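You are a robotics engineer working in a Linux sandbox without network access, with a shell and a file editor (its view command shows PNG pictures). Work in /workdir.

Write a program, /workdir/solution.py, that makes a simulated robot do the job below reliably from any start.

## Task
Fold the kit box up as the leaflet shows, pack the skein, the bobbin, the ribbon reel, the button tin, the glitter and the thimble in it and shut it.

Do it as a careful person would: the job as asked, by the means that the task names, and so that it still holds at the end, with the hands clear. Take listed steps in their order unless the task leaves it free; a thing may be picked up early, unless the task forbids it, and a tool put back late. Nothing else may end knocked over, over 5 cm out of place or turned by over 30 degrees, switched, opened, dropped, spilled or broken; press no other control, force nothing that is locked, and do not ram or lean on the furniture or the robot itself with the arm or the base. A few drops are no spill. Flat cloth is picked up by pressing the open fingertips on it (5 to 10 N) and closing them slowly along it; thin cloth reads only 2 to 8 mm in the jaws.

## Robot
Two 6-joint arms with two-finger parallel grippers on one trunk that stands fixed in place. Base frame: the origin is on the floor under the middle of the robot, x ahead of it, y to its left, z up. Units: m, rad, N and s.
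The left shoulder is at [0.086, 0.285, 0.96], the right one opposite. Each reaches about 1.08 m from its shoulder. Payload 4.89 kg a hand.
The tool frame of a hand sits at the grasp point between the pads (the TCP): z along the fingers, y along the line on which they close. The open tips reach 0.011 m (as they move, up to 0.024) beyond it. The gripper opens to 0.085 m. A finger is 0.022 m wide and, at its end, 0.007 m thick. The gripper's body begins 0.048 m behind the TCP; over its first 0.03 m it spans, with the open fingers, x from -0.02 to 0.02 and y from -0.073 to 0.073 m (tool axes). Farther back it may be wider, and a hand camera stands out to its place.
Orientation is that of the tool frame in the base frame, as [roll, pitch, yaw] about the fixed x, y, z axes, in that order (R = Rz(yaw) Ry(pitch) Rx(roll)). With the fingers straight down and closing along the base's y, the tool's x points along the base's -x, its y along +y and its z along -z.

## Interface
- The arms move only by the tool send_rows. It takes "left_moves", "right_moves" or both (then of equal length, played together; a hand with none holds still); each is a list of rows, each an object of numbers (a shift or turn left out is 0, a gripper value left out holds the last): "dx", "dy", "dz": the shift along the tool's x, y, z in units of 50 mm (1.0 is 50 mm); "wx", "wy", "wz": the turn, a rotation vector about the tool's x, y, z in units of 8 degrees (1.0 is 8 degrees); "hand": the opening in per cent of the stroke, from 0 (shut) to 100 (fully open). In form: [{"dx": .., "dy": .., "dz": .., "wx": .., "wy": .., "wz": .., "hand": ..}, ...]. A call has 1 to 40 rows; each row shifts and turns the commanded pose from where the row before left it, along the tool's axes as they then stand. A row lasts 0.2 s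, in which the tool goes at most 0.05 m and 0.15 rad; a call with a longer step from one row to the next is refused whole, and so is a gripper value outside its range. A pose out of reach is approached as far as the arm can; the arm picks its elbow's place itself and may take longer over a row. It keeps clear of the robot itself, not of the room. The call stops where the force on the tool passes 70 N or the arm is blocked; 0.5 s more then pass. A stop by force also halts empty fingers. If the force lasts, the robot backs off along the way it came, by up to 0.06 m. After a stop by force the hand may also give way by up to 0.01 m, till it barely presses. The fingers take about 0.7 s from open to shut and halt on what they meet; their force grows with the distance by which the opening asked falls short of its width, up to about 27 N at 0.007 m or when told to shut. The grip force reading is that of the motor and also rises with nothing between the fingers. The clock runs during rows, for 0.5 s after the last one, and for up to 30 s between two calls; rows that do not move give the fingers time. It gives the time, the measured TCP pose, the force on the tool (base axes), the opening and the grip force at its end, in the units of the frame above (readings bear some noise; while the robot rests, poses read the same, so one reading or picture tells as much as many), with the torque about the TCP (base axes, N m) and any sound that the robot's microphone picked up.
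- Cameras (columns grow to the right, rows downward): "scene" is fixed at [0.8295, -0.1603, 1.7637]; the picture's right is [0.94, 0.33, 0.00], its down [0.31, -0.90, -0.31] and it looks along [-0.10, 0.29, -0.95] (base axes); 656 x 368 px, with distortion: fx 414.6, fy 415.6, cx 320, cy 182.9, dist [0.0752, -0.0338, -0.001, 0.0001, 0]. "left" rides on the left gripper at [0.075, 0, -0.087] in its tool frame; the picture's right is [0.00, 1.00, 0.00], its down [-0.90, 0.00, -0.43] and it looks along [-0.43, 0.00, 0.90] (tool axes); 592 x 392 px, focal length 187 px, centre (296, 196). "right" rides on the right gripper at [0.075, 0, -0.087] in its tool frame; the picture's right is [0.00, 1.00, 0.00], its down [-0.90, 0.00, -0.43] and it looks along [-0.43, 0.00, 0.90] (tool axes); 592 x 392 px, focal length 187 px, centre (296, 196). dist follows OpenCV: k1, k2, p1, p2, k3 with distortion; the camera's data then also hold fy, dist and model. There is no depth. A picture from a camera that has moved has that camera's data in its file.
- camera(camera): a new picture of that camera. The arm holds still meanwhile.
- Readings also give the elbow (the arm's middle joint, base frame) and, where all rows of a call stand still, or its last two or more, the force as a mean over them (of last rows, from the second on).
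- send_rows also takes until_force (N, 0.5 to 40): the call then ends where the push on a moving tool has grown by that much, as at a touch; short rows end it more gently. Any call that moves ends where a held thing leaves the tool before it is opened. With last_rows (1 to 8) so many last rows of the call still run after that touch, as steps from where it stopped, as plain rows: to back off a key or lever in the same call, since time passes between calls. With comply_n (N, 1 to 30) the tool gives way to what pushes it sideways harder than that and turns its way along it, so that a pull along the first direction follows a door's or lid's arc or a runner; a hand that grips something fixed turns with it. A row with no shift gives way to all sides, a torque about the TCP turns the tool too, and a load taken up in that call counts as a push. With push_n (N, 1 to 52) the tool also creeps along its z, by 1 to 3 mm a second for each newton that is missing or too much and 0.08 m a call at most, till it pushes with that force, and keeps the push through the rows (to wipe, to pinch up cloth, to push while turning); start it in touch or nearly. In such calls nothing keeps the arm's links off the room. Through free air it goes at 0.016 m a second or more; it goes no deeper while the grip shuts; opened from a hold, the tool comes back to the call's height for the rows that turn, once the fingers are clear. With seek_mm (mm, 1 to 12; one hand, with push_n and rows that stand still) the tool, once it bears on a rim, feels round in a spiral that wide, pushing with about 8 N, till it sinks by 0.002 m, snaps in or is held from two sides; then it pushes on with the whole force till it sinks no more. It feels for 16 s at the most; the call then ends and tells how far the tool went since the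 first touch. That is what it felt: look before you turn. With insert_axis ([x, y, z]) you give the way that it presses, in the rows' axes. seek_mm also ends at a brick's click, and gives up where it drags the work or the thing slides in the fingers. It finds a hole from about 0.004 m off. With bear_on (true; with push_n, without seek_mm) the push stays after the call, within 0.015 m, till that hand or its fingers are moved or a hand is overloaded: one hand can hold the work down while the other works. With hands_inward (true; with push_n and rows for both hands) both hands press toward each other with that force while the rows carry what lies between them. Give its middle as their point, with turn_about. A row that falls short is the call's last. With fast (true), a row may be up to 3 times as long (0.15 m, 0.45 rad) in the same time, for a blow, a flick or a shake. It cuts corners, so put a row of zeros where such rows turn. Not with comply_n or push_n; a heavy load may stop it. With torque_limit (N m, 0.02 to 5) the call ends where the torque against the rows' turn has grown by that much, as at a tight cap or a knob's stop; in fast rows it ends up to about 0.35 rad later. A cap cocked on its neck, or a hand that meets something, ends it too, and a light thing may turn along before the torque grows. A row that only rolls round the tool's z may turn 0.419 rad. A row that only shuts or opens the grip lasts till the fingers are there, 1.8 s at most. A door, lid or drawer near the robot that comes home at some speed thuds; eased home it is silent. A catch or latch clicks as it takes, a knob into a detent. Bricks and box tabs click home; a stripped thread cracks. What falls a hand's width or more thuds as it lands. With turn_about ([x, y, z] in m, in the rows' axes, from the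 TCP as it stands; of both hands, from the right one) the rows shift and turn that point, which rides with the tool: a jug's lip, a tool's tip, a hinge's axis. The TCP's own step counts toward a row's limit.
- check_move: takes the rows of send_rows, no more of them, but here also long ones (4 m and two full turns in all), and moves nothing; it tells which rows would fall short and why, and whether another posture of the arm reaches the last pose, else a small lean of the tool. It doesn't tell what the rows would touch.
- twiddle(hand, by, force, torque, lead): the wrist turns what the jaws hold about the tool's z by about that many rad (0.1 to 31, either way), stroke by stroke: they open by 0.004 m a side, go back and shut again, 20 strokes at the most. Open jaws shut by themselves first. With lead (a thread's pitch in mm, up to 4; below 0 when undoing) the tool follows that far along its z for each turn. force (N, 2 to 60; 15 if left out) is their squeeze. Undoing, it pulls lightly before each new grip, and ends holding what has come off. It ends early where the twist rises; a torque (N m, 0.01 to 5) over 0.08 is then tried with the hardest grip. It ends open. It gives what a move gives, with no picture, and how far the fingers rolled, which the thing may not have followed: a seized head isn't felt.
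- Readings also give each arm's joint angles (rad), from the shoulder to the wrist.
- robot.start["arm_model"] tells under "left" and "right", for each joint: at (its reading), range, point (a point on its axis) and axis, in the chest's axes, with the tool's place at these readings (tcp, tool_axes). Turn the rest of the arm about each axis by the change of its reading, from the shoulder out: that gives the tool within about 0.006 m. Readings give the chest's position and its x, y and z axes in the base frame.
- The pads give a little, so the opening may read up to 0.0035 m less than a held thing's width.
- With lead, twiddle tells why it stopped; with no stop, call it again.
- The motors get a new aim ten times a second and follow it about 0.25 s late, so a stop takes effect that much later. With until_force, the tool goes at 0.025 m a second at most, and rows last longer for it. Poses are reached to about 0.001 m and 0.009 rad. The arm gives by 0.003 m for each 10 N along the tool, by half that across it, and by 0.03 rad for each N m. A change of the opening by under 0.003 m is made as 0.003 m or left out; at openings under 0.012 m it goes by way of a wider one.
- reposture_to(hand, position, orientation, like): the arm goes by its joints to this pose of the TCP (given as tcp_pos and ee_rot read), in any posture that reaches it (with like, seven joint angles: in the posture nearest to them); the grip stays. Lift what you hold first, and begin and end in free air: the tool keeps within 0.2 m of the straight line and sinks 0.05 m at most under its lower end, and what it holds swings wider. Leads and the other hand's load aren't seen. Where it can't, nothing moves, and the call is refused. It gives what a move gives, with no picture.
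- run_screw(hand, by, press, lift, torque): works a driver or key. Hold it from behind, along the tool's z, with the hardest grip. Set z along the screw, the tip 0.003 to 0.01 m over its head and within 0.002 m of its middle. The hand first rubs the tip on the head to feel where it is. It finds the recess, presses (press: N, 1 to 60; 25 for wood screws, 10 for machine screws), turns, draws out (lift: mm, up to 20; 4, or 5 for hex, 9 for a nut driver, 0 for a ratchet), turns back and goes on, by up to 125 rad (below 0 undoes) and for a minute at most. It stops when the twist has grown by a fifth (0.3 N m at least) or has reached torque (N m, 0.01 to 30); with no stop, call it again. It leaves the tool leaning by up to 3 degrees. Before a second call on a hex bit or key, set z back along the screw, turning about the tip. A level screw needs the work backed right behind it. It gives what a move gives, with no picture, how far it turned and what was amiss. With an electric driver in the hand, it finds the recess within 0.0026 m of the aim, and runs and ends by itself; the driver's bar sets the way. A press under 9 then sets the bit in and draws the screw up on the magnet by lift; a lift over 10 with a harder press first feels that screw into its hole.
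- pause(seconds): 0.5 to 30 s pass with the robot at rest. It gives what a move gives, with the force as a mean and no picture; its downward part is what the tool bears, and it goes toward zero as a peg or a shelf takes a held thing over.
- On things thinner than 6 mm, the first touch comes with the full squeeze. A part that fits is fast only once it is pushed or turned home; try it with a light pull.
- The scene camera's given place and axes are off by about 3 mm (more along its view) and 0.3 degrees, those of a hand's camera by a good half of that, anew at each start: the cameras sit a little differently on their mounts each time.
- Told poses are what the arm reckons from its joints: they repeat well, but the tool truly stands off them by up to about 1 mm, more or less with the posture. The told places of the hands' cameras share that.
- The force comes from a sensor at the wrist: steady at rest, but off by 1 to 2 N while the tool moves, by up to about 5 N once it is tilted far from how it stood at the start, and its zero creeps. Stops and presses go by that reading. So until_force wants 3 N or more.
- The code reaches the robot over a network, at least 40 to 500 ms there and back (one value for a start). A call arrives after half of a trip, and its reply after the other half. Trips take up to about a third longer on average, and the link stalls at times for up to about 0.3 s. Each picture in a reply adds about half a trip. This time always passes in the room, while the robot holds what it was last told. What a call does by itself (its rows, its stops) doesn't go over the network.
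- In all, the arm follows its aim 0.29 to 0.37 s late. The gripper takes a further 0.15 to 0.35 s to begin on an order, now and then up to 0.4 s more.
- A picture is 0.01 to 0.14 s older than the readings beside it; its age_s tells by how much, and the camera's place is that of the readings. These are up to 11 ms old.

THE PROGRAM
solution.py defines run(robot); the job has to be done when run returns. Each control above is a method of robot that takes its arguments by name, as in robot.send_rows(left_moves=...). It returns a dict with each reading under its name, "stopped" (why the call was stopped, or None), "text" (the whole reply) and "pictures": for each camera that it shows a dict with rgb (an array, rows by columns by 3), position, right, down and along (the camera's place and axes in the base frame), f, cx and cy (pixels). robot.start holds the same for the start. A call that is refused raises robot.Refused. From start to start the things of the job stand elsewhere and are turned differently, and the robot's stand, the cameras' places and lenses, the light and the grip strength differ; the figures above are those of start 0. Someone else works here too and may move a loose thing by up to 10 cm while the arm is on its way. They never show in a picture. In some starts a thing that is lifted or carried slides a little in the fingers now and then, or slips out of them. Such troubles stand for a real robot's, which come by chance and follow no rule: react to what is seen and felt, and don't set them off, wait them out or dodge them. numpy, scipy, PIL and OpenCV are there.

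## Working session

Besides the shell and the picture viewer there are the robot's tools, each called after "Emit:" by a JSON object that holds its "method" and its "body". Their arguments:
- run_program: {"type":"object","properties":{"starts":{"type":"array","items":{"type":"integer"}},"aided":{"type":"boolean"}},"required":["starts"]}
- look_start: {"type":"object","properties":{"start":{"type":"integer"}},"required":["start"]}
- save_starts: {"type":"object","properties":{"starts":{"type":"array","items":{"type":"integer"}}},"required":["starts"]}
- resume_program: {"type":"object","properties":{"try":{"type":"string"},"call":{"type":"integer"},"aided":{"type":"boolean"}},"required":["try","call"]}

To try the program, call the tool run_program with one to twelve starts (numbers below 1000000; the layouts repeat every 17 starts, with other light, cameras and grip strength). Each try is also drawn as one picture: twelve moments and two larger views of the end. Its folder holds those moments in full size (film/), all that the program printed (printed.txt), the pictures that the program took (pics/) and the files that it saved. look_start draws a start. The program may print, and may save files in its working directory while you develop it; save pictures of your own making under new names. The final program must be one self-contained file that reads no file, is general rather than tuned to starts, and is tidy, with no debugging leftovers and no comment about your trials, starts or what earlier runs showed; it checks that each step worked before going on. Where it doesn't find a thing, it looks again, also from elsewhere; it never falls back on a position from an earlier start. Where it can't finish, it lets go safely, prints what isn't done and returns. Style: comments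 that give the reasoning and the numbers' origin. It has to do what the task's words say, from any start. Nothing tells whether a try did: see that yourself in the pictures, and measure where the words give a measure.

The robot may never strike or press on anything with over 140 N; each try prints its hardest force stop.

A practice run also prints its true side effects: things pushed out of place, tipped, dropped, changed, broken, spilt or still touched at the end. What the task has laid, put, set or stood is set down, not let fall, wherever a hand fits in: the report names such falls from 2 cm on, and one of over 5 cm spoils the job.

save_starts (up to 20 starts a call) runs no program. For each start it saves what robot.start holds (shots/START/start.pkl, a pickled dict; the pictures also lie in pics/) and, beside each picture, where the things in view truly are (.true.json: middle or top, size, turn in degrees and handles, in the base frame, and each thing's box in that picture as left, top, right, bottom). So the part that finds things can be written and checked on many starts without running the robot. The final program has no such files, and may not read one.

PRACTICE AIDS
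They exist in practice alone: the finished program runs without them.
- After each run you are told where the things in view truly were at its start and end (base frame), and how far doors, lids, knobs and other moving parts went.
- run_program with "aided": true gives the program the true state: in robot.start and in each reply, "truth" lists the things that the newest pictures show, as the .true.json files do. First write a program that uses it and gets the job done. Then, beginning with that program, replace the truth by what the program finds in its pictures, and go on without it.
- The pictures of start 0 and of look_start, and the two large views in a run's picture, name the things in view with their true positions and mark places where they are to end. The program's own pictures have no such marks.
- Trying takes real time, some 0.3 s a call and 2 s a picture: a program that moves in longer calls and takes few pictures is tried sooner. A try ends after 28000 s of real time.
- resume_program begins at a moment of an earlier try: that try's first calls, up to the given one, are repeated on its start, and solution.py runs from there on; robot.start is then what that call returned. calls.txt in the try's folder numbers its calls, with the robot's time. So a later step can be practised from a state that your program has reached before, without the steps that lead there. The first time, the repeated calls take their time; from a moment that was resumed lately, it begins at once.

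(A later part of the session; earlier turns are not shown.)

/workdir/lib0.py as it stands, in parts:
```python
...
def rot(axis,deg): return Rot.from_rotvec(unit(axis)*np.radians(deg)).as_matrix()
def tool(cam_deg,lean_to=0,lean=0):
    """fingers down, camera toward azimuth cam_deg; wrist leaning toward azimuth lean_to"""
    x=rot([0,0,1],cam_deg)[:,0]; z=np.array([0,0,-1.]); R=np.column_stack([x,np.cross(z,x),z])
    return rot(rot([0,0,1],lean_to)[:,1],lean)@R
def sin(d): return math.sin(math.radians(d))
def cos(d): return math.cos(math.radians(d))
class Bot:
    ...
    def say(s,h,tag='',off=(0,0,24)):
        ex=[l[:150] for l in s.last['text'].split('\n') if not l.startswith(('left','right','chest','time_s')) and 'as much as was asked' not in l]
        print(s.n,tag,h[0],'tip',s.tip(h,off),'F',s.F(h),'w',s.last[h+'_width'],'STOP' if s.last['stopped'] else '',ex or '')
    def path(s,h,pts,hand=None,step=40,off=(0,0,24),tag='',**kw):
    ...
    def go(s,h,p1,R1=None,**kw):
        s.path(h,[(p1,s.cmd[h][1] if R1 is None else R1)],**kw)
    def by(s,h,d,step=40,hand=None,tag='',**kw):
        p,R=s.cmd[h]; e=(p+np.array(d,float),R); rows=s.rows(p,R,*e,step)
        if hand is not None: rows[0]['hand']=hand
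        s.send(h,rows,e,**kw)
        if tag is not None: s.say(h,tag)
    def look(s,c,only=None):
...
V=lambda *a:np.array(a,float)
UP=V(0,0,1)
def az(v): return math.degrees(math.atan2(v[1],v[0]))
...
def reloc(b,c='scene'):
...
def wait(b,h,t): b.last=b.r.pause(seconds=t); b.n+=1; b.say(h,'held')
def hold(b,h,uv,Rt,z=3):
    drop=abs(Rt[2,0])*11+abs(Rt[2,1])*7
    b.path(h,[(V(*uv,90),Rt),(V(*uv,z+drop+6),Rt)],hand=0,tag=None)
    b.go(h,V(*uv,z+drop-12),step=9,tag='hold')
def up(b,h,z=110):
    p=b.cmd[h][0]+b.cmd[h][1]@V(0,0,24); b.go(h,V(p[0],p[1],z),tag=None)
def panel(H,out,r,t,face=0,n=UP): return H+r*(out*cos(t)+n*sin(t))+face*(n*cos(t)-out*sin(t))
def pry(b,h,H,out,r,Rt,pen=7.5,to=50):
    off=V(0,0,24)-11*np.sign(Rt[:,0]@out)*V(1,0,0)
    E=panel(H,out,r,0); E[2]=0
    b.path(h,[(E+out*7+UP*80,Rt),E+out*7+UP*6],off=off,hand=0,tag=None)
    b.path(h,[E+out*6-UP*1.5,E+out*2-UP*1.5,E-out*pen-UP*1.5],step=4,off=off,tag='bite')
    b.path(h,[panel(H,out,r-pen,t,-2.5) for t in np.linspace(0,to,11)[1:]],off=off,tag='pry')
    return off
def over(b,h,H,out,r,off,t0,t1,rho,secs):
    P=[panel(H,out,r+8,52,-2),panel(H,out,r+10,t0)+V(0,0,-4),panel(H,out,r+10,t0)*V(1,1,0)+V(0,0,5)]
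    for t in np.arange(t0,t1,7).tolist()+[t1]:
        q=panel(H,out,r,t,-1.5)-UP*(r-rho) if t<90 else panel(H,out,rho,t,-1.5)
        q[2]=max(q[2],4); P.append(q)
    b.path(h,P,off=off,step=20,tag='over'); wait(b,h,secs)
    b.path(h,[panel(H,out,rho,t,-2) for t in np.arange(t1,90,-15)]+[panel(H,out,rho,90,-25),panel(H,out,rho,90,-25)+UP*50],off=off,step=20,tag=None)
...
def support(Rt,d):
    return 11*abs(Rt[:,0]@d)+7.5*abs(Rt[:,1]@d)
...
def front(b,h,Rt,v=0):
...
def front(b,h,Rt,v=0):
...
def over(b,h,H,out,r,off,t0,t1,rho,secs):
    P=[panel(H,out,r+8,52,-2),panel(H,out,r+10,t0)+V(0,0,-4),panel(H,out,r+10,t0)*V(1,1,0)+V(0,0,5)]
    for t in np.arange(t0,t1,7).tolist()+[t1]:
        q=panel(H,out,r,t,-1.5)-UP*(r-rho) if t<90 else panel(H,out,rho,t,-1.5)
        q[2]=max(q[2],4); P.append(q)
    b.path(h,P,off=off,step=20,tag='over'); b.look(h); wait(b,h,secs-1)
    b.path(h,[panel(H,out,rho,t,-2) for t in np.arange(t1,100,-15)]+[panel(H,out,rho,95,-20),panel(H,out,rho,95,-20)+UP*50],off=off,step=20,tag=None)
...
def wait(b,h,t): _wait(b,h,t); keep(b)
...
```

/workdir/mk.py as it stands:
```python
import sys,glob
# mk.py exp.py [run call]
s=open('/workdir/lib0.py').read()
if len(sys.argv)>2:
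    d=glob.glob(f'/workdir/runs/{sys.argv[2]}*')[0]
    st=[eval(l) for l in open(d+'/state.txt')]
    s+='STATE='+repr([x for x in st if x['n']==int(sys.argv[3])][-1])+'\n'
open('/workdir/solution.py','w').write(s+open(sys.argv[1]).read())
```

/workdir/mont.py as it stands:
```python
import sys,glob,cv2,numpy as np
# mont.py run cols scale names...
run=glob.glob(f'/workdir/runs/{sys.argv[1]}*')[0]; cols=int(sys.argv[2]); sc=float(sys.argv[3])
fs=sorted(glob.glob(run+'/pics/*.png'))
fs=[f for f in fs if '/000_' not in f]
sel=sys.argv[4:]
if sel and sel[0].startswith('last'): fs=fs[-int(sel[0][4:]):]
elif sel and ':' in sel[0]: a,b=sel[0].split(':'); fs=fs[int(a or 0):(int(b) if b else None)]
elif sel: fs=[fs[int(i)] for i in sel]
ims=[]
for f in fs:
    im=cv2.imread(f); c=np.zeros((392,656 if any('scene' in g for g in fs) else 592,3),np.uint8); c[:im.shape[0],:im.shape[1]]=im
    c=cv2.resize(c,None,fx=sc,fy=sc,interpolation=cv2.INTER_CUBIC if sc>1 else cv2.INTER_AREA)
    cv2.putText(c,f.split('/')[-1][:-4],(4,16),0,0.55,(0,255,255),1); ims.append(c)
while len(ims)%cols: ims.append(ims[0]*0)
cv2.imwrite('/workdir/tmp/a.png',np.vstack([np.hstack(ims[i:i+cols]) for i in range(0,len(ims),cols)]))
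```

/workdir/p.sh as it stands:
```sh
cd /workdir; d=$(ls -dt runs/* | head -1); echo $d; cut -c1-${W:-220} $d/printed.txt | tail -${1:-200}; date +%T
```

```bash
cd /workdir; W=230 ./p.sh 80 | head -40
```

```text
runs/015_start0
2 hold l tip [ 0.6 35.   6. ] F [-2.5 -1.5 25.4] w 0.0  
4 bite r tip [   0.4 -140.9   -0.4] F [ -0.6 -15.1   3.6] w 0.0  
5 pry r tip [   0.6 -126.2   35.9] F [ -0.5 -12.    5.3] w 0.0  
6 over r tip [  0.1 -44.6  26.4] F [-6.3  3.3 28.5] w 0.0  
7   look right BOX [1.4 1.7 1. ] y103.0 t0; left back ear=-44; left front ear=-44; left side=152
8 held r tip [  0.8 -57.5  18.1] F [-0.4  2.4 13.6] w 0.0  
10   look right BOX [1.4 1.7 1. ] y103.0 t0; left back ear=-40; left front ear=-40; left side=92
13 grip r tip [-29.5 -91.5  24.4] F [0.  0.2 0.9] w 0.0028  
14 moved r tip [ -96.6 -148.4   48.4] F [ 0.2 -0.3  0.4] w 0.0028  
17   look right BOX [-47.3 -65.9   2. ] y90.0 t0; left back ear=-40; left front ear=-40; left side=90
frame [595.  156.2] 0.0
19 hold r tip [  0.6 -30.    5.7] F [-2.7 -2.2 20. ] w 0.0  
21 bite l tip [  0.6 141.5  -0.2] F [-1.5 17.   3.7] w 0.0  
22 pry l tip [  0.8 127.1  35.4] F [ 0.9 14.1  6.9] w 0.0  
23 over l tip [ 0.4 51.  17.1] F [-4.3  4.  23.1] w 0.0  
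24   look left BOX [ 1.  -1.2  1. ] y90.0 t0; left back ear=-40; left front ear=-40; left side=90; right back ear=-74; right front ear=-75; right side=161
25 held l tip [ 0.5 61.6 16.1] F [-3.7  6.1 19.6] w 0.0  
27   look left BOX [ 2.  -1.2  1. ] y90.0 t0; left back ear=-40; left front ear=-40; left side=90; right back ear=-43; right front ear=-43; right side=93
28 ear11 l tip [62.  57.5 18.1] F [ 1.  -0.9  0.7] w 0.0  
29 held l tip [62.1 57.5 18.1] F [ 0.7 -0.7  0.7] w 0.0  
31 ear1-1 l tip [-61.8  57.4  18.4] F [-0.9 -0.8  1.3] w 0.0  
32 held l tip [-61.8  57.6  18.5] F [-0.7 -0.9  0.7] w 0.0  
34   look left BOX [ 2.  -0.2  1. ] y90.0 t0; left back ear=-40; left front ear=-40; left side=90; right back ear=81; right front ear=82; right side=84
39 hold l tip [ 1.5 30.   5.9] F [-3.  -1.3 25.2] w 0.0  
40 ear-11 r tip [ 61.9 -57.8  19.2] F [0.9 0.4 1.3] w 0.0  
41 held r tip [ 62.  -57.8  19. ] F [1.2 0.  1.4] w 0.0  
43 ear-1-1 r tip [-62.2 -56.7  18.9] F [-0.5  0.3  0.7] w 0.0  
44 held r tip [-62.4 -56.7  18.9] F [-0.3  0.5  0.7] w 0.0  
49   look left BOX [ 1.  -0.2  1. ] y90.0 t0; left back ear=80; left front ear=81; left side=83; right front ear=82
frame [596.  156.1] 0.0
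51 hold r tip [-29.8 -24.2   6.7] F [-3.7 -3.7 23.1] w 0.0  
53 bite l tip [190.8   1.8  -0.3] F [15.9  0.5  1.4] w 0.0  
54 pry l tip [167.1   2.1  43.8] F [9.3 2.  7. ] w 0.0  
55 out l tip [202.5   1.1   3.5] F [-0.2 -0.5  0.6] w 0.0  
56 over l tip [45.4  0.4 63.7] F [-0.9 -0.5  5.3] w 0.0  
57   look left BOX [0.  0.9 1. ] y90.0 t0; front wall=90; inner wall=34; left back ear=80; left front ear=94; left side=83; right front ear=94; wall top=46
58 apex l tip [77.1  0.5 64.5] F [-1.   0.4  4. ] w 0.0  
59   look left BOX [0.  0.9 1. ] y90.0 t0; front wall=64; inner wall=34; left front ear=85; left side=83; right front ear=85; wall top=62
60 z57 l tip [76.3  0.4 60.6] F [-1.8  0.3  8.6] w 0.0  
```

```bash
cd /workdir; cat > e.py <<'EOF'
def run(robot):
    b=Bot(robot); b.only=('wall','side','front ear')
    off=V(0,7*np.sign(tool(90)[0,1]),24)
    b.path(L,[(V(47,0,57),tool(90,150,8))],step=10,tag='lean'); b.look(L)
    Rr=tool(180,-90,30); offr=V(0,7*np.sign(-Rr[2,1]),24)
    b.path(R,[V(-30,-50,85),(V(30,-70,90),Rr),V(81,-32,80)],tag='round')
    for z in (60,55,50,46,42):
        b.path(R,[V(80,-28,z)],off=offr,step=5,tag=f'z{z}'); b.look(L)
    def c(be,rho=37,deep=2.):
        Hh=V(80,0,53.5)
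        return Hh+rho*V(-cos(be),0,-sin(be))+(1.5-deep)*V(-sin(be),0,cos(be))
    for grp in ((5,15,25),(35,45),(55,65),(75,82),(90,),):
        b.path(L,[(c(be,38),tool(90,170,8+be/8)) for be in grp],off=off,step=10,tag=f'b{grp[-1]}'); b.say(R); b.look(L)
    b.by(L,[3,0,0],tag='more'); b.look(L)
    b.by(L,[3,0,0],tag='more'); b.look(L)
    b.by(L,[-25,0,0],tag='away'); b.look(L)
    b.by(R,[0,0,40],tag='away'); b.look(L)
EOF
python3 mk.py e.py 013 57
```

```text
(no output)
```

Emit:
{"method": "resume_program", "body": {"try": "runs/013_start0", "call": 57, "aided": true}}

```text
start 0: the program ran to its end; ended at 157 s after 31 calls; force stops 0; side effects: kit box inner is still touched; picture: runs/016_start0/film.png
truly, at the start (base frame, m): kit box middle [0.626, 0.231, 0.741], turned 103.0 degrees; skein middle [1.079, 0.239, 0.756], turned -86.0 degrees; kit box inside top [0.625, 0.231, 0.743], turned 103.0 degrees; bobbin middle [0.88, 0.362, 0.753], turned 143.0 degrees; ribbon reel middle [1.035, 0.065, 0.749], turned 67.0 degrees; button tin middle [0.951, 0.15, 0.75], turned -91.0 degrees; glitter middle [0.825, 0.07, 0.752], turned -24.0 degrees; thimble middle [1.004, 0.141, 0.751], turned 42.0 degrees; leaflet middle [0.735, 0.502, 0.873], turned 2.0 degrees; kit box left back ear middle [0.544, 0.092, 0.741], turned to 0.0 degrees (shut 90.0, open 0.0); kit box right side middle [0.6, 0.345, 0.741], turned to 0.0 degrees (shut 90.0, open 0.0); kit box left lid wing middle [0.433, 0.077, 0.741], turned to 0.0 degrees (shut 90.0, open 0.0); kit box right front ear middle [0.71, 0.371, 0.741], turned to -0.0 degrees (shut 90.0, open 0.0); kit box right back ear middle [0.491, 0.32, 0.741], turned to 0.0 degrees (shut 90.0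, open 0.0); kit box left side middle [0.653, 0.117, 0.741], turned to 0.0 degrees (shut 90.0, open 0.0); kit box front wall middle [0.736, 0.257, 0.741], turned to -0.0 degrees (shut 90.0, open 0.0)
truly, at the end (base frame, m): kit box middle [0.609, 0.16, 0.741], turned 85.0 degrees; skein middle [1.079, 0.239, 0.756], turned -86.0 degrees; kit box inside top [0.608, 0.161, 0.743], turned 85.0 degrees; bobbin middle [0.88, 0.362, 0.753], turned 143.0 degrees; ribbon reel middle [1.035, 0.065, 0.749], turned 67.0 degrees; button tin middle [0.951, 0.15, 0.75], turned -91.0 degrees; glitter middle [0.825, 0.07, 0.752], turned -24.0 degrees; thimble middle [1.004, 0.141, 0.751], turned 42.0 degrees; kit box inner wall middle [0.677, 0.155, 0.778], turned to 90.1 degrees (shut 90.0, open 0.0); kit box front wall middle [0.697, 0.153, 0.767], turned to 86.7 degrees (shut 90.0, open 0.0); kit box wall top middle [0.696, 0.153, 0.795], turned to 50.9 degrees (shut 90.0, open 0.0); kit box left front ear middle [0.687, 0.09, 0.768], turned to 89.3 degrees (shut 90.0, open 0.0); kit box right front ear middle [0.698, 0.217, 0.768], turned to 89.3 degrees (shut 90.0, open 0.0); kit box left side middle [0.602, 0.068, 0.767], turned to 87.3 degrees (shut 90.0, open 0.0); kit box right side middle [0.617, 0.253, 0.767], turned to 87.3 degrees (shut 90.0, open 0.0); kit box left back ear middle [0.516, 0.103, 0.768], turned to 80.4 degrees (shut 90.0, open 0.0)
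truly, parts that move: kit box left back ear turns from 90 (shut) to 0 (open) degrees: 0 at the start, 0 to 80.5 on the way, 80.4 at the end; kit box right side turns from 90 (shut) to 0 (open) degrees: 0 at the start, 0 to 87.9 on the way, 87.3 at the end; kit box left lid wing turns from 90 (shut) to 0 (open) degrees: 0 at the start, 0 to 0 on the way, 0 at the end; kit box right front ear turns from 90 (shut) to 0 (open) degrees: -0 at the start, -0 to 95.9 on the way, 89.3 at the end; kit box right back ear turns from 90 (shut) to 0 (open) degrees: 0 at the start, 0 to 82.3 on the way, 82.3 at the end; kit box left side turns from 90 (shut) to 0 (open) degrees: 0 at the start, 0 to 87.9 on the way, 87.3 at the end; kit box front wall turns from 90 (shut) to 0 (open) degrees: -0 at the start, -0 to 91.3 on the way, 86.7 at the end; kit box inner wall turns from 90 (shut) to 0 (open) degrees: 47 at the start, 47 to 111.1 on the way, 90.1 at the end
r=94; left side=80; right front ear=94; right side=80; wall top=32
69 z42 r tip [ 81.3 -27.6  56.3] F [-1.5 -0.3 24.5] w 0.0  
70   look left BOX [-0.7  0.9  1. ] y90.0 t0; front wall=90; inner wall=62; left front ear=93; left side=80; right front ear=93; right side=80; wall top=33
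71 b25 l tip [45.9  0.8 45.1] F [-0.2  0.5 16.2] w 0.0  
71  r tip [ 81.1 -21.6  59.9] F [-2.  0. 25.] w 0.0  
72   look left BOX [-0.7  0.9  1. ] y90.0 t0; front wall=91; inner wall=87; left front ear=93; left side=81; right front ear=93; right side=81; wall top=23
73 b45 l tip [51.1  0.9 38.6] F [-11.5   3.   26.1] w 0.0  
73  r tip [ 83.2 -21.7  59.5] F [ 5.2  1.5 21.7] w 0.0  
74   look left BOX [-0.7  0.9  1. ] y90.0 t0; front wall=89; inner wall=99; left front ear=89; left side=82; right front ear=89; right side=82; wall top=24
75 b65 l tip [57.8  0.7 32.5] F [-24.2   2.8  31.8] w 0.0  
75  r tip [ 84.5 -22.2  59.3] F [10.   0.5 20.3] w 0.0  
76   look left BOX [1.3 1.9 1. ] y89.0 t0; front wall=89; inner wall=105; left front ear=89; left side=83; right front ear=89; right side=83; wall top=28
77 b82 l tip [68.7  0.8 26.5] F [-24.4   3.8  24.5] w 0.0  
77  r tip [ 84.8 -22.6  58.9] F [10.2 -1.3 20. ] w 0.0  
78   look left BOX [8.3 3.9 1. ] y87.0 t0; front wall=89; inner wall=108; left front ear=89; left side=85; right front ear=89; right side=85; wall top=35
79 b90 l tip [74.8  0.7 22.5] F [-19.6   2.4  18.2] w 0.0  
79  r tip [ 85.  -22.4  58.3] F [ 9.5 -1.4 19.1] w 0.0  
80   look left BOX [11.3  5.9  1. ] y85.0 t0; front wall=89; inner wall=109; left front ear=89; left side=86; right front ear=89; right side=86; wall top=42
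81 more l tip [72.   0.3 17.3] F [-13.8   0.8  10.8] w 0.0  
82   look left BOX [11.3  5.9  1. ] y85.0 t0; front wall=89; inner wall=110; left front ear=90; left side=87; right front ear=90; right side=87; wall top=51
83 more l tip [76.2  0.4 14.8] F [-9.9 -0.8  3.8] w 0.0  
84   look left BOX [11.3  5.9  1. ] y85.0 t0; front wall=90; inner wall=111; left front ear=90; left side=88; right front ear=90; right side=88; wall top=59
85 away l tip [54.3  0.6 13.5] F [-1.2  0.4  0.6] w 0.0  
86   look left BOX [11.3  5.9  1. ] y85.0 t0; front wall=90; inner wall=79; left front ear=91; left side=88; right front ear=91; right side=88; wall top=63
87 away r tip [ 80.2 -21.8  85.7] F [1.1 0.8 1.3] w 0.0  
88   look left BOX [11.3  5.9  1. ] y85.0 t0; front wall=87; inner wall=90; left front ear=89; left side=87; right front ear=89; right side=87; wall top=51
```

```bash
cd /workdir; W=190 ./p.sh 80 | head -22
```

```text
runs/016_start0
58 lean l tip [47.   0.3 59.5] F [2.4 0.1 5.1] w 0.0  
59   look left BOX [-0.7  0.9  1. ] y90.0 t0; front wall=91; inner wall=58; left front ear=96; left side=80; right front ear=96; wall top=32
60 round r tip [ 80.4 -31.5  80.5] F [0.8 0.4 1. ] w 0.0  
61 z60 r tip [ 79.7 -27.7  60.8] F [0.6 0.6 1.4] w 0.0  
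62   look left BOX [-1.7  0.9  1. ] y90.0 t0; front wall=91; inner wall=62; left front ear=95; left side=80; right front ear=95; right side=80; wall top=30
63 z55 r tip [ 80.  -27.7  57.6] F [0.  0.4 4.6] w 0.0  
64   look left BOX [-1.7  0.9  1. ] y90.0 t0; front wall=91; inner wall=62; left front ear=95; left side=80; right front ear=95; right side=80; wall top=30
65 z50 r tip [ 80.  -27.6  56.6] F [-1.8 -0.8 12. ] w 0.0  
66   look left BOX [-0.7  0.9  1. ] y90.0 t0; front wall=91; inner wall=62; left front ear=94; left side=80; right front ear=94; right side=80; wall top=31
67 z46 r tip [ 81.  -27.6  56.5] F [-1.8 -0.9 19.2] w 0.0  
68   look left BOX [-0.7  0.9  1. ] y90.0 t0; front wall=90; inner wall=62; left front ear=94; left side=80; right front ear=94; right side=80; wall top=32
69 z42 r tip [ 81.3 -27.6  56.3] F [-1.5 -0.3 24.5] w 0.0  
70   look left BOX [-0.7  0.9  1. ] y90.0 t0; front wall=90; inner wall=62; left front ear=93; left side=80; right front ear=93; right side=80; wall top=33
71 b25 l tip [45.9  0.8 45.1] F [-0.2  0.5 16.2] w 0.0  
71  r tip [ 81.1 -21.6  59.9] F [-2.  0. 25.] w 0.0  
72   look left BOX [-0.7  0.9  1. ] y90.0 t0; front wall=91; inner wall=87; left front ear=93; left side=81; right front ear=93; right side=81; wall top=23
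73 b45 l tip [51.1  0.9 38.6] F [-11.5   3.   26.1] w 0.0  
73  r tip [ 83.2 -21.7  59.5] F [ 5.2  1.5 21.7] w 0.0  
74   look left BOX [-0.7  0.9  1. ] y90.0 t0; front wall=89; inner wall=99; left front ear=89; left side=82; right front ear=89; right side=82; wall top=24
75 b65 l tip [57.8  0.7 32.5] F [-24.2   2.8  31.8] w 0.0  
75  r tip [ 84.5 -22.2  59.3] F [10.   0.5 20.3] w 0.0  
```

```bash
cd /workdir; cat >> lib0.py <<'EOF'
def side(b,h,s,Rt,u=0,t1=164):
    H=V(u,s*91.5,1.5); out=V(0,s,0)
    off=pry(b,h,H,out,50.7,Rt); over(b,h,H,out,50.7,off,20,t1,43,5)
def ear(b,h,s,e,cam,t1=140,secs=2,t0=-40):
    H=V(e*83,s*91.5,9); out=V(e,0,0); n=V(0,-s,0)
    def at(t,rho=40,gap=0,z=0):
        m=-(n*cos(t)-out*sin(t)); Rt=tool(cam,az(m),np.interp(t,[0,100],[4,11]))
        return (panel(H,out,rho,t,0,n)+m*(1.5+gap+support(Rt,m))+UP*z,Rt)
    b.path(h,[at(t0,gap=8,z=75),at(t0,gap=8)]+[at(t) for t in np.arange(t0,t1+1,15)],tag=f'ear{s}{e}',step=30)
    b.look(h)
    wait(b,h,secs)
    b.path(h,[at(t) for t in np.arange(t1,75,-20)]+[at(65),at(65,z=75)],tag=None,step=25)
def roll2(b,A,B_):
    off=V(0,7*np.sign(tool(90)[0,1]),24)
    b.path(A,[(V(47,0,57),tool(90,150,8))],step=10,tag='lean'); b.look(A)
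    Rr=tool(180,-90,30); offr=V(0,7*np.sign(-Rr[2,1]),24)
    b.path(B_,[V(-30,-50,85),(V(30,-70,90),Rr),V(81,-32,80)],tag='round')
    for z in (54,48,42):
        b.path(B_,[V(80,-28,z)],off=offr,step=5,tag=f'z{z}'); b.look(A)
    def c(be,rho=37,deep=2.):
        Hh=V(80,0,53.5)
        return Hh+rho*V(-cos(be),0,-sin(be))+(1.5-deep)*V(-sin(be),0,cos(be))
    for grp in ((5,15,25),(35,45),(55,65),(75,82),(90,),):
        b.path(A,[(c(be,38),tool(90,170,8+be/8)) for be in grp],off=off,step=10,tag=f'b{grp[-1]}'); b.say(B_); b.look(A)
    b.by(A,[3,0,0],tag='more'); b.look(A)
    b.by(A,[3,0,0],tag='more'); b.look(A)
EOF
cat > e.py <<'EOF'
def run(robot):
    b=Bot(robot)
    hold(b,L,(0,35),tool(135,150,20))
    side(b,R,-1,tool(-90))
    b.look(R)
    b.go(L,[-60,60,220],tag=None)
    Rg=tool(180,-90,0)
    b.path(R,[(V(-30,-91,100),Rg),V(-30,-91.5,24)],hand=45,tag=None)
    b.by(R,[0,0,0],hand=0,tag='grip')
    p,Rr=b.cmd[R]; Q=rot(UP,-13.2); d=b.B.T@V(-30,-75,0)
    b.path(R,[(Q@p+d,Q@Rr)],off=(0,0,0),step=15,tag='moved')
    b.by(R,[0,0,0],hand=45,tag=None)
    up(b,R)
    reloc(b,R)
    hold(b,R,(0,-30),tool(-135,-120,20))
    side(b,L,1,tool(90))
    b.look(L)
    ear(b,L,1,1,90)
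    ear(b,L,1,-1,90); b.look(L)
    b.go(L,[-60,120,130],tag=None)
    up(b,R); b.go(R,[-20,-160,130],tool(-90,-90,5),tag=None)
    hold(b,L,(0,30),tool(135,120,20))
    ear(b,R,-1,1,-90)
    ear(b,R,-1,-1,-90)
    b.go(R,[-60,-120,130],tool(-135,-130,25),tag=None)
    up(b,L); b.go(L,[190,40,130],tool(90),tag=None)
    reloc(b,L)
    hold(b,R,(-30,-25),tool(-135,-130,25))
    front(b,L,tool(90))
    b.only=('wall','side','front ear')
    roll2(b,L,R)
EOF
python3 mk.py e.py
```

```text
(no output)
```

Emit:
{"method": "run_program", "body": {"starts": [0], "aided": true}}

```text
start 0: the program ran to its end; ended at 157 s after 84 calls; force stops 0; side effects: kit box inner is still touched; picture: runs/017_start0/film.png
truly, at the start (base frame, m): kit box middle [0.626, 0.231, 0.741], turned 103.0 degrees; skein middle [1.079, 0.239, 0.756], turned -86.0 degrees; kit box inside top [0.625, 0.231, 0.743], turned 103.0 degrees; bobbin middle [0.88, 0.362, 0.753], turned 143.0 degrees; ribbon reel middle [1.035, 0.065, 0.749], turned 67.0 degrees; button tin middle [0.951, 0.15, 0.75], turned -91.0 degrees; glitter middle [0.825, 0.07, 0.752], turned -24.0 degrees; thimble middle [1.004, 0.141, 0.751], turned 42.0 degrees; leaflet middle [0.735, 0.502, 0.873], turned 2.0 degrees; kit box left back ear middle [0.544, 0.092, 0.741], turned to 0.0 degrees (shut 90.0, open 0.0); kit box right side middle [0.6, 0.345, 0.741], turned to 0.0 degrees (shut 90.0, open 0.0); kit box left lid wing middle [0.433, 0.077, 0.741], turned to 0.0 degrees (shut 90.0, open 0.0); kit box right front ear middle [0.71, 0.371, 0.741], turned to -0.0 degrees (shut 90.0, open 0.0); kit box right back ear middle [0.491, 0.32, 0.741], turned to 0.0 degrees (shut 90.0,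 open 0.0); kit box left side middle [0.653, 0.117, 0.741], turned to 0.0 degrees (shut 90.0, open 0.0); kit box front wall middle [0.736, 0.257, 0.741], turned to -0.0 degrees (shut 90.0, open 0.0)
truly, at the end (base frame, m): kit box middle [0.64, 0.166, 0.741], turned 79.0 degrees; skein middle [1.079, 0.239, 0.756], turned -86.0 degrees; kit box inside top [0.638, 0.166, 0.743], turned 79.0 degrees; bobbin middle [0.88, 0.362, 0.753], turned 143.0 degrees; ribbon reel middle [1.035, 0.065, 0.749], turned 67.0 degrees; button tin middle [0.951, 0.15, 0.75], turned -91.0 degrees; glitter middle [0.825, 0.07, 0.752], turned -24.0 degrees; thimble middle [1.004, 0.141, 0.751], turned 42.0 degrees; kit box inner wall middle [0.703, 0.154, 0.776], turned to 52.2 degrees (shut 90.0, open 0.0); kit box wall top middle [0.724, 0.15, 0.793], turned to 84.4 degrees (shut 90.0, open 0.0); kit box front wall middle [0.727, 0.15, 0.767], turned to 86.8 degrees (shut 90.0, open 0.0); kit box left front ear middle [0.71, 0.089, 0.767], turned to 89.4 degrees (shut 90.0, open 0.0); kit box left side middle [0.623, 0.076, 0.767], turned to 89.7 degrees (shut 90.0, open 0.0); kit box right front ear middle [0.734, 0.212, 0.767], turned to 89.4 degrees (shut 90.0, open 0.0); kit box right side middle [0.657, 0.256, 0.767], turned to 89.7 degrees (shut 90.0, open 0.0); kit box left back ear middle [0.539, 0.12, 0.767], turned to 75.2 degrees (shut 90.0, open 0.0)
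truly, parts that move: kit box left back ear turns from 90 (shut) to 0 (open) degrees: 0 at the start, -61.6 to 135.1 on the way, 75.2 at the end; kit box right side turns from 90 (shut) to 0 (open) degrees: 0 at the start, 0 to 158 on the way, 89.7 at the end; kit box left lid wing turns from 90 (shut) to 0 (open) degrees: 0 at the start, 0 to 0 on the way, 0 at the end; kit box right front ear turns from 90 (shut) to 0 (open) degrees: -0 at the start, -69.1 to 139.6 on the way, 89.4 at the end; kit box right back ear turns from 90 (shut) to 0 (open) degrees: 0 at the start, -69 to 137.1 on the way, 76.7 at the end; kit box left side turns from 90 (shut) to 0 (open) degrees: 0 at the start, 0 to 155.7 on the way, 89.7 at the end; kit box front wall turns from 90 (shut) to 0 (open) degrees: -0 at the start, -0.1 to 91 on the way, 86.8 at the end; kit box back wall turns from 90 (shut) to 0 (open) degrees: -0 at the start, -0.3 to 0.1 on the way, 0.1 at the end
l top=40
64 round r tip [ 80.8 -31.7  80.1] F [0.9 0.6 0.6] w 0.0  
65 z54 r tip [ 80.3 -28.3  56.6] F [-0.4 -1.6  6.8] w 0.0  
66   look left BOX [-0.2  0.6  1. ] y90.0 t0; front wall=91; inner wall=53; left front ear=95; left side=82; right front ear=94; right side=84; wall top=41
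67 z48 r tip [ 81.1 -28.2  55.7] F [-0.3 -3.4 14.3] w 0.0  
68   look left BOX [-0.2  0.6  1. ] y90.0 t0; front wall=90; inner wall=51; left front ear=94; left side=82; right front ear=93; right side=84; wall top=44
69 z42 r tip [ 81.5 -28.2  55. ] F [-0.4 -2.7 23.7] w 0.0  
70   look left BOX [-0.2  0.6  1. ] y90.0 t0; front wall=89; inner wall=45; left front ear=93; left side=83; right front ear=92; right side=84; wall top=51
71 b25 l tip [44.9  0.2 36.2] F [-0.6  0.2  1.3] w 0.0  
71  r tip [ 81.5 -22.   55.6] F [ 0.8 -2.4 18.9] w 0.0  
72   look left BOX [-0.2  0.6  1. ] y90.0 t0; front wall=87; inner wall=39; left front ear=90; left side=88; right front ear=90; right side=88; wall top=80
73 b45 l tip [53.  -0.4 26.2] F [-3.5  0.1  1.8] w 0.0  
73  r tip [ 81.  -21.9  54.9] F [-0.2 -1.9 16.9] w 0.0  
74   look left BOX [-0.2  0.6  2. ] y90.0 t0; front wall=88; inner wall=46; left front ear=89; left side=89; right front ear=89; right side=89; wall top=89
75 b65 l tip [63.4  0.1 18.2] F [-4.9  0.2  1.3] w 0.0  
75  r tip [ 81.  -21.8  54.6] F [-0.  -1.9 16.5] w 0.0  
76   look left BOX [-0.2  1.6  3. ] y90.0 t1; front wall=88; inner wall=63; left front ear=90; left side=89; right front ear=90; right side=89; wall top=91
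77 b82 l tip [72.   0.5 15.5] F [-12.6   1.6   4.9] w 0.0  
77  r tip [ 82.9 -21.7  54.2] F [ 6.1 -0.2 14.3] w 0.0  
78   look left BOX [5.8 5.6 1. ] y87.0 t0; front wall=89; inner wall=66; left front ear=90; left side=90; right front ear=90; right side=90; wall top=95
79 b90 l tip [76.8  0.7 15.6] F [-12.8   2.3   4.1] w 0.0  
79  r tip [ 83.5 -21.8  54.2] F [ 7.2 -0.7 14. ] w 0.0  
80   look left BOX [10.8  9.6  1. ] y84.0 t0; front wall=89; inner wall=66; left front ear=90; left side=90; right front ear=90; right side=90; wall top=95
81 more l tip [73.5  0.8 13.4] F [-12.6   2.1   4. ] w 0.0  
82   look left BOX [14.8 11.6  1. ] y82.0 t0; front wall=89; inner wall=66; left front ear=90; left side=90; right front ear=90; right side=90; wall top=95
83 more l tip [80.6  0.2 12. ] F [-2.9  0.5  1.1] w 0.0  
84   look left BOX [42.8 10.6  1. ] y79.0 t0; front wall=87; inner wall=52; left front ear=89; left side=90; right front ear=89; right side=90; wall top=85
```

```bash
cd /workdir; W=200 ./p.sh 100 | head -56
```

```text
runs/017_start0
2 hold l tip [ 0.3 35.3  5.9] F [-5.7  1.1 26.8] w 0.0  
4 bite r tip [   1.  -140.9   -0.3] F [  0.3 -15.9   2.5] w 0.0  
5 pry r tip [   0.9 -126.6   35.9] F [ -0.2 -12.1   5.5] w 0.0  
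6 over r tip [  0.1 -53.   25.4] F [-3.8 -9.3 17.5] w 0.0  
7   look right BOX [1.4 1.7 1. ] y103.0 t0; left back ear=-30; left front ear=-30; left side=148
8 held r tip [  0.1 -61.2  20.4] F [-0.3 -2.1  8.2] w 0.0  
10   look right BOX [1.4 1.7 1. ] y103.0 t0; left back ear=-31; left front ear=-31; left side=89
13 grip r tip [-30.  -91.2  24.7] F [-0.1  0.5  0.7] w 0.0028  
14 moved r tip [ -96.5 -148.6   49. ] F [-0.   0.3  0.5] w 0.0028  
17   look right BOX [-46.3 -66.2   2. ] y90.0 t0; left back ear=-31; left front ear=-31; left side=89
frame [595.8 156.2] 0.0
19 hold r tip [  0.7 -29.4   5.9] F [-2.1 -2.3 20.1] w 0.0  
21 bite l tip [  0.6 141.3  -0.2] F [ 1.1 17.3  3.4] w 0.0  
22 pry l tip [  0.4 126.4  35.4] F [-0.6 13.9  6.6] w 0.0  
23 over l tip [-0.1 54.  23.8] F [-4.4  9.1 22.9] w 0.0  
24   look left BOX [ 1.2 -2.2  1. ] y90.0 t0; left back ear=-31; left front ear=-31; left side=89; right back ear=-37; right front ear=-37; right side=150
25 held l tip [ 0.  62.  18.4] F [-1.8  1.8  9.3] w 0.0  
27   look left BOX [ 1.2 -1.2  1. ] y90.0 t0; left back ear=-31; left front ear=-31; left side=89; right back ear=-37; right front ear=-37; right side=91
28 ear11 l tip [62.3 54.9  8.6] F [ 1.2 -0.5  0.1] w 0.0  
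29   look left BOX [ 1.2 -1.2  1. ] y90.0 t0; left back ear=-31; left side=89; right front ear=140; right side=90
30 held l tip [62.4 55.   8.6] F [ 1.4 -0.4  0.2] w 0.0  
32 ear1-1 l tip [-61.5  54.4   8.1] F [-1.  -0.3  0.4] w 0.0  
33   look left BOX [ 1.2 -1.2  1. ] y90.0 t0; left back ear=-31; left front ear=-31; left side=89; right back ear=137; right front ear=80; right side=89
34 held l tip [-61.6  54.4   8.2] F [-1.  -0.3  0.1] w 0.0  
36   look left BOX [ 1.2 -1.2  1. ] y90.0 t0; left back ear=-31; left front ear=-31; left side=89; right back ear=77; right front ear=80; right side=88
41 hold l tip [-0.  29.7  6. ] F [-6.1 -0.8 28.8] w 0.0  
42 ear-11 r tip [ 62.3 -54.4   9.1] F [0.  0.2 1.1] w 0.0  
43   look right BOX [ 1.2 -1.2  1. ] y90.0 t0; left front ear=137; left side=88; right back ear=77; right front ear=80; right side=88
44 held r tip [ 62.3 -54.5   9. ] F [0.2 0.  0.5] w 0.0  
46 ear-1-1 r tip [-61.7 -54.8   9. ] F [-1.4 -0.2  0.6] w 0.0  
47   look right BOX [ 2.2 -1.2  1. ] y90.0 t0; left back ear=135; left front ear=78; left side=89; right back ear=77; right front ear=80; right side=88
48 held r tip [-61.8 -54.6   9.2] F [-1.  -0.2  0.5] w 0.0  
53   look left BOX [ 1.2 -1.2  1. ] y90.0 t0; left back ear=76; left front ear=78; left side=86; right front ear=80
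frame [597.2 155.4] 0.09
55 hold r tip [-29.9 -24.7   6.8] F [-3.6 -3.3 23.3] w 0.0  
57 bite l tip [190.5   0.9  -0.1] F [16.4  0.6  2.5] w 0.0  
58 pry l tip [167.1   0.9  43.2] F [8.8 1.5 7.7] w 0.0  
59 out l tip [201.9   0.1   3. ] F [-0.1 -0.2  0.5] w 0.0  
60 over l tip [45.7 -0.  62.8] F [ 2.6 -0.2  4.5] w 0.0  
61   look left BOX [-0.2  0.6  1. ] y90.0 t0; front wall=91; inner wall=52; left back ear=76; left front ear=94; left side=82; right front ear=95; wall top=31
62 lean l tip [47.5 -0.5 57.5] F [ 1.9 -0.5  3.8] w 0.0  
63   look left BOX [-0.2  0.6  1. ] y90.0 t0; front wall=91; inner wall=52; left front ear=95; left side=82; right front ear=97; wall top=40
64 round r tip [ 80.8 -31.7  80.1] F [0.9 0.6 0.6] w 0.0  
65 z54 r tip [ 80.3 -28.3  56.6] F [-0.4 -1.6  6.8] w 0.0  
66   look left BOX [-0.2  0.6  1. ] y90.0 t0; front wall=91; inner wall=53; left front ear=95; left side=82; right front ear=94; right side=84; wall top=41
67 z48 r tip [ 81.1 -28.2  55.7] F [-0.3 -3.4 14.3] w 0.0  
68   look left BOX [-0.2  0.6  1. ] y90.0 t0; front wall=90; inner wall=51; left front ear=94; left side=82; right front ear=93; right side=84; wall top=44
69 z42 r tip [ 81.5 -28.2  55. ] F [-0.4 -2.7 23.7] w 0.0  
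70   look left BOX [-0.2  0.6  1. ] y90.0 t0; front wall=89; inner wall=45; left front ear=93; left side=83; right front ear=92; right side=84; wall top=51
71 b25 l tip [44.9  0.2 36.2] F [-0.6  0.2  1.3] w 0.0  
71  r tip [ 81.5 -22.   55.6] F [ 0.8 -2.4 18.9] w 0.0  
72   look left BOX [-0.2  0.6  1. ] y90.0 t0; front wall=87; inner wall=39; left front ear=90; left side=88; right front ear=90; right side=88; wall top=80
73 b45 l tip [53.  -0.4 26.2] F [-3.5  0.1  1.8] w 0.0  
73  r tip [ 81.  -21.9  54.9] F [-0.2 -1.9 16.9] w 0.0  
74   look left BOX [-0.2  0.6  2. ] y90.0 t0; front wall=88; inner wall=46; left front ear=89; left side=89; right front ear=89; right side=89; wall top=89
```

```bash
cd /workdir; cat >> lib0.py <<'EOF'
def roll3(b,A,B_,v=-10):
    off=V(-11,0,24)
    b.path(A,[(V(46,v,58),tool(135,180,8)),(V(46,v,57),tool(180,180,15))],step=10,tag='lean'); b.look(A)
    Rr=tool(180,-90,30); offr=V(0,7*np.sign(-Rr[2,1]),24); Rs=tool(130,-90,30)
    b.path(B_,[V(-30,-90,85),(V(30,-110,90),Rr),V(94,v-50,80),V(95,v,70)],tag='round')
    for u,z in ((93,57),(88,51),(84,46),(81,42)):
        b.path(B_,[V(u,v,z)],off=offr,step=4,tag=f'z{z}'); b.look(A)
    def c(be,rho=37,deep=2.):
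        Hh=V(80,v,53.5+3*max(0,be-60)/30)
        return Hh+rho*V(-cos(be),0,-sin(be))+(1.5-deep)*V(-sin(be),0,cos(be))
    def down(*grp):
        b.path(A,[(c(be,40),tool(180,180,15+be/9)) for be in grp],off=off,step=10,tag=f'b{grp[-1]}'); b.say(B_); b.look(A)
    down(5,15,25); down(35,45,55)
    b.path(B_,[(V(83,v,44),Rs)],off=offr,tag='rolled'); b.look(A)
    down(65,72); down(80,85); down(90)
    b.by(A,[3,0,0],tag='more'); b.look(A)
    b.path(B_,[(V(83,v,43),Rr)],off=offr,tag='flat'); b.look(A)
    b.by(A,[2,0,-2],tag='more'); b.look(A)
    b.by(B_,[-1,0,-4],tag='more'); b.look(A)
    b.by(A,[-25,0,0],tag='away'); b.look(A)
    b.by(B_,[0,0,40],tag='away'); b.look(A)
EOF
cat > e.py <<'EOF'
def run(robot):
    b=Bot(robot)
    b.only=('wall','side','front ear')
    roll3(b,L,R)
EOF
python3 mk.py e.py 017 61
```

```text
(no output)
```

Emit:
{"method": "resume_program", "body": {"try": "runs/017_start0", "call": 61, "aided": true}}

```text
start 0: the program ran to its end; ended at 169 s after 35 calls; force stops 0; side effects: none; picture: runs/018_start0/film.png
truly, at the start (base frame, m): kit box middle [0.626, 0.231, 0.741], turned 103.0 degrees; skein middle [1.079, 0.239, 0.756], turned -86.0 degrees; kit box inside top [0.625, 0.231, 0.743], turned 103.0 degrees; bobbin middle [0.88, 0.362, 0.753], turned 143.0 degrees; ribbon reel middle [1.035, 0.065, 0.749], turned 67.0 degrees; button tin middle [0.951, 0.15, 0.75], turned -91.0 degrees; glitter middle [0.825, 0.07, 0.752], turned -24.0 degrees; thimble middle [1.004, 0.141, 0.751], turned 42.0 degrees; leaflet middle [0.735, 0.502, 0.873], turned 2.0 degrees; kit box left back ear middle [0.544, 0.092, 0.741], turned to 0.0 degrees (shut 90.0, open 0.0); kit box right side middle [0.6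, 0.345, 0.741], turned to 0.0 degrees (shut 90.0, open 0.0); kit box left lid wing middle [0.433, 0.077, 0.741], turned to 0.0 degrees (shut 90.0, open 0.0); kit box right front ear middle [0.71, 0.371, 0.741], turned to -0.0 degrees (shut 90.0, open 0.0); kit box right back ear middle [0.491, 0.32, 0.741], turned to 0.0 degrees (shut 90.0, open 0.0); kit box left side middle [0.653, 0.117, 0.741], turned to 0.0 degrees (shut 90.0, open 0.0); kit box front wall middle [0.736, 0.257, 0.741], turned to -0.0 degrees (shut 90.0, open 0.0)
truly, at the end (base frame, m): kit box middle [0.604, 0.158, 0.741], turned 91.0 degrees; skein middle [1.079, 0.239, 0.756], turned -86.0 degrees; kit box inside top [0.602, 0.158, 0.743], turned 91.0 degrees; bobbin middle [0.88, 0.362, 0.753], turned 143.0 degrees; ribbon reel middle [1.035, 0.065, 0.749], turned 67.0 degrees; button tin middle [0.951, 0.15, 0.75], turned -91.0 degrees; glitter middle [0.825, 0.07, 0.752], turned -24.0 degrees; thimble middle [1.004, 0.141, 0.751], turned 42.0 degrees; kit box inner wall middle [0.698, 0.16, 0.799], turned to 66.3 degrees (shut 90.0, open 0.0); kit box front wall middle [0.706, 0.16, 0.762], turned to 52.4 degrees (shut 90.0, open 0.0); kit box left front ear middle [0.69, 0.096, 0.768], turned to 86.1 degrees (shut 90.0, open 0.0); kit box wall top middle [0.722, 0.16, 0.785], turned to 38.1 degrees (shut 90.0, open 0.0); kit box left side middle [0.606, 0.066, 0.767], turned to 88.3 degrees (shut 90.0, open 0.0); kit box right front ear middle [0.688, 0.222, 0.768], turned to 86.1 degrees (shut 90.0, open 0.0); kit box right side middle [0.602, 0.25, 0.767], turned to 88.3 degrees (shut 90.0, open 0.0); kit box left back ear middle [0.515, 0.091, 0.768], turned to 75.1 degrees (shut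 90.0, open 0.0)
truly, parts that move: kit box left back ear turns from 90 (shut) to 0 (open) degrees: 0 at the start, -61.6 to 135.1 on the way, 75.1 at the end; kit box right side turns from 90 (shut) to 0 (open) degrees: 0 at the start, 0 to 158 on the way, 88.3 at the end; kit box left lid wing turns from 90 (shut) to 0 (open) degrees: 0 at the start, 0 to 0 on the way, 0 at the end; kit box right front ear turns from 90 (shut) to 0 (open) degrees: -0 at the start, -69.1 to 139.6 on the way, 86.1 at the end; kit box right back ear turns from 90 (shut) to 0 (open) degrees: 0 at the start, -69 to 137.1 on the way, 76.8 at the end; kit box left side turns from 90 (shut) to 0 (open) degrees: 0 at the start, 0 to 155.7 on the way, 88.3 at the end; kit box front wall turns from 90 (shut) to 0 (open) degrees: -0 at the start, -0.1 to 91.7 on the way, 52.4 at the end; kit box back wall turns from 90 (shut) to 0 (open) degrees: -0 at the start, -0.3 to 0.1 on the way, 0.1 at the end
-1.  22.6] w 0.0  
76   look left BOX [-3.2  0.6  1. ] y91.0 t0; front wall=91; inner wall=100; left front ear=92; left side=85; right front ear=92; right side=86; wall top=44
77 rolled r tip [ 84.7 -10.8  50.8] F [ 3.2 -4.3 14.8] w 0.0  
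78   look left BOX [-3.2  1.6  1. ] y91.0 t0; front wall=90; inner wall=97; left front ear=92; left side=87; right front ear=92; right side=87; wall top=55
79 b72 l tip [ 66.5 -10.   15.9] F [-10.3   0.8   0.4] w 0.0  
79  r tip [91.6 -7.2 52.9] F [ 9.8 -2.8 13.5] w 0.0  
80   look left BOX [-3.2  1.6  1. ] y91.0 t0; front wall=89; inner wall=106; left front ear=90; left side=87; right front ear=90; right side=87; wall top=60
81 b85 l tip [73.6 -9.9 14.5] F [-13.2   2.2   0. ] w 0.0  
81  r tip [91.4 -7.  52.8] F [ 9.3 -1.  13.4] w 0.0  
82   look left BOX [-2.2  1.6  1. ] y91.0 t0; front wall=90; inner wall=112; left front ear=90; left side=88; right front ear=90; right side=88; wall top=63
83 b90 l tip [ 77.6 -10.2  15.5] F [-14.9   0.7   0. ] w 0.0  
83  r tip [91.6 -7.  52.8] F [10.1 -0.9 13.2] w 0.0  
84   look left BOX [-2.2  1.6  2. ] y91.0 t0; front wall=90; inner wall=116; left front ear=90; left side=88; right front ear=90; right side=88; wall top=63
85 more l tip [ 69.4 -10.4  10.7] F [-19.5   1.4   0.3] w 0.0  
86   look left BOX [-0.2  1.6  1. ] y91.0 t0; front wall=90; inner wall=116; left front ear=90; left side=88; right front ear=90; right side=88; wall top=63
87 flat r tip [ 85.9 -11.5  52.8] F [ 6.8 -3.8 17.7] w 0.0  
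88   look left BOX [5.8 1.6 1. ] y91.0 t0; front wall=90; inner wall=107; left front ear=90; left side=88; right front ear=90; right side=88; wall top=69
89 more l tip [72.6 -9.9 10.2] F [-13.8   1.    3.8] w 0.0  
90   look left BOX [5.8 1.6 1. ] y91.0 t0; front wall=90; inner wall=107; left front ear=90; left side=88; right front ear=90; right side=88; wall top=70
91 more r tip [86.6 -5.4 56.1] F [ 9.5 -3.5 24.3] w 0.0  
92   look left BOX [5.8 1.6 1. ] y91.0 t0; front wall=90; inner wall=107; left front ear=90; left side=88; right front ear=90; right side=88; wall top=70
93 away l tip [ 50.5 -10.    8.8] F [-0.8  0.5  0.1] w 0.0  
94   look left BOX [5.8 1.6 1. ] y91.0 t0; front wall=90; inner wall=108; left front ear=90; left side=88; right front ear=90; right side=88; wall top=69
95 away r tip [81.9 -3.7 81.8] F [0.9 0.9 0.9] w 0.0  
96   look left BOX [6.8 2.6 1. ] y91.0 t0; front wall=52; inner wall=66; left front ear=86; left side=88; right front ear=86; right side=88; wall top=38
```

```bash
cd /workdir; W=200 ./p.sh 100 | head -28; python3 mont.py 018 4 0.66 last12
```

```text
runs/018_start0
62 lean l tip [45.9 -9.8 57. ] F [-1.   1.2  2.5] w 0.0  
63   look left BOX [-0.2  0.6  1. ] y90.0 t0; front wall=90; inner wall=60; left front ear=94; left side=82; right front ear=93; wall top=35
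64 round r tip [95.5 -9.9 70.2] F [0.6 0.4 0.7] w 0.0  
65 z57 r tip [ 92.5 -10.5  59.8] F [ 0.7 -3.1  6.1] w 0.0  
66   look left BOX [-0.2  0.6  1. ] y90.0 t0; front wall=90; inner wall=66; left front ear=93; left side=82; right front ear=92; right side=84; wall top=34
67 z51 r tip [ 89.3 -10.4  56.6] F [ 5.8 -2.4 10.2] w 0.0  
68   look left BOX [-0.2  1.6  1. ] y90.0 t0; front wall=91; inner wall=63; left front ear=94; left side=82; right front ear=96; right side=84; wall top=34
69 z46 r tip [ 87.8 -10.6  55.8] F [ 9.  -3.4 17.2] w 0.0  
70   look left BOX [-0.2  1.6  1. ] y90.0 t0; front wall=92; inner wall=57; left front ear=100; left side=82; right front ear=103; right side=83; wall top=38
71 z42 r tip [ 84.2 -10.9  55.1] F [ 6.4 -3.1 23.2] w 0.0  
72   look left BOX [-3.2  0.6  1. ] y91.0 t0; front wall=92; inner wall=52; left front ear=101; left side=82; right front ear=103; right side=83; wall top=42
73 b25 l tip [46.9 -9.4 48.5] F [-0.6  2.1 26.9] w 0.0  
73  r tip [85.5 -4.8 59.4] F [10.1 -1.1 23.9] w 0.0  
74   look left BOX [-3.2  0.6  1. ] y91.0 t0; front wall=91; inner wall=80; left front ear=98; left side=83; right front ear=101; right side=84; wall top=28
75 b55 l tip [54.7 -9.4 27.2] F [-11.7   1.8  17. ] w 0.0  
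75  r tip [84.7 -4.7 58.3] F [ 8.  -1.  22.6] w 0.0  
76   look left BOX [-3.2  0.6  1. ] y91.0 t0; front wall=91; inner wall=100; left front ear=92; left side=85; right front ear=92; right side=86; wall top=44
77 rolled r tip [ 84.7 -10.8  50.8] F [ 3.2 -4.3 14.8] w 0.0  
78   look left BOX [-3.2  1.6  1. ] y91.0 t0; front wall=90; inner wall=97; left front ear=92; left side=87; right front ear=92; right side=87; wall top=55
79 b72 l tip [ 66.5 -10.   15.9] F [-10.3   0.8   0.4] w 0.0  
79  r tip [91.6 -7.2 52.9] F [ 9.8 -2.8 13.5] w 0.0  
80   look left BOX [-3.2  1.6  1. ] y91.0 t0; front wall=89; inner wall=106; left front ear=90; left side=87; right front ear=90; right side=87; wall top=60
81 b85 l tip [73.6 -9.9 14.5] F [-13.2   2.2   0. ] w 0.0  
81  r tip [91.4 -7.  52.8] F [ 9.3 -1.  13.4] w 0.0  
82   look left BOX [-2.2  1.6  1. ] y91.0 t0; front wall=90; inner wall=112; left front ear=90; left side=88; right front ear=90; right side=88; wall top=63
83 b90 l tip [ 77.6 -10.2  15.5] F [-14.9   0.7   0. ] w 0.0  
83  r tip [91.6 -7.  52.8] F [10.1 -0.9 13.2] w 0.0  
```

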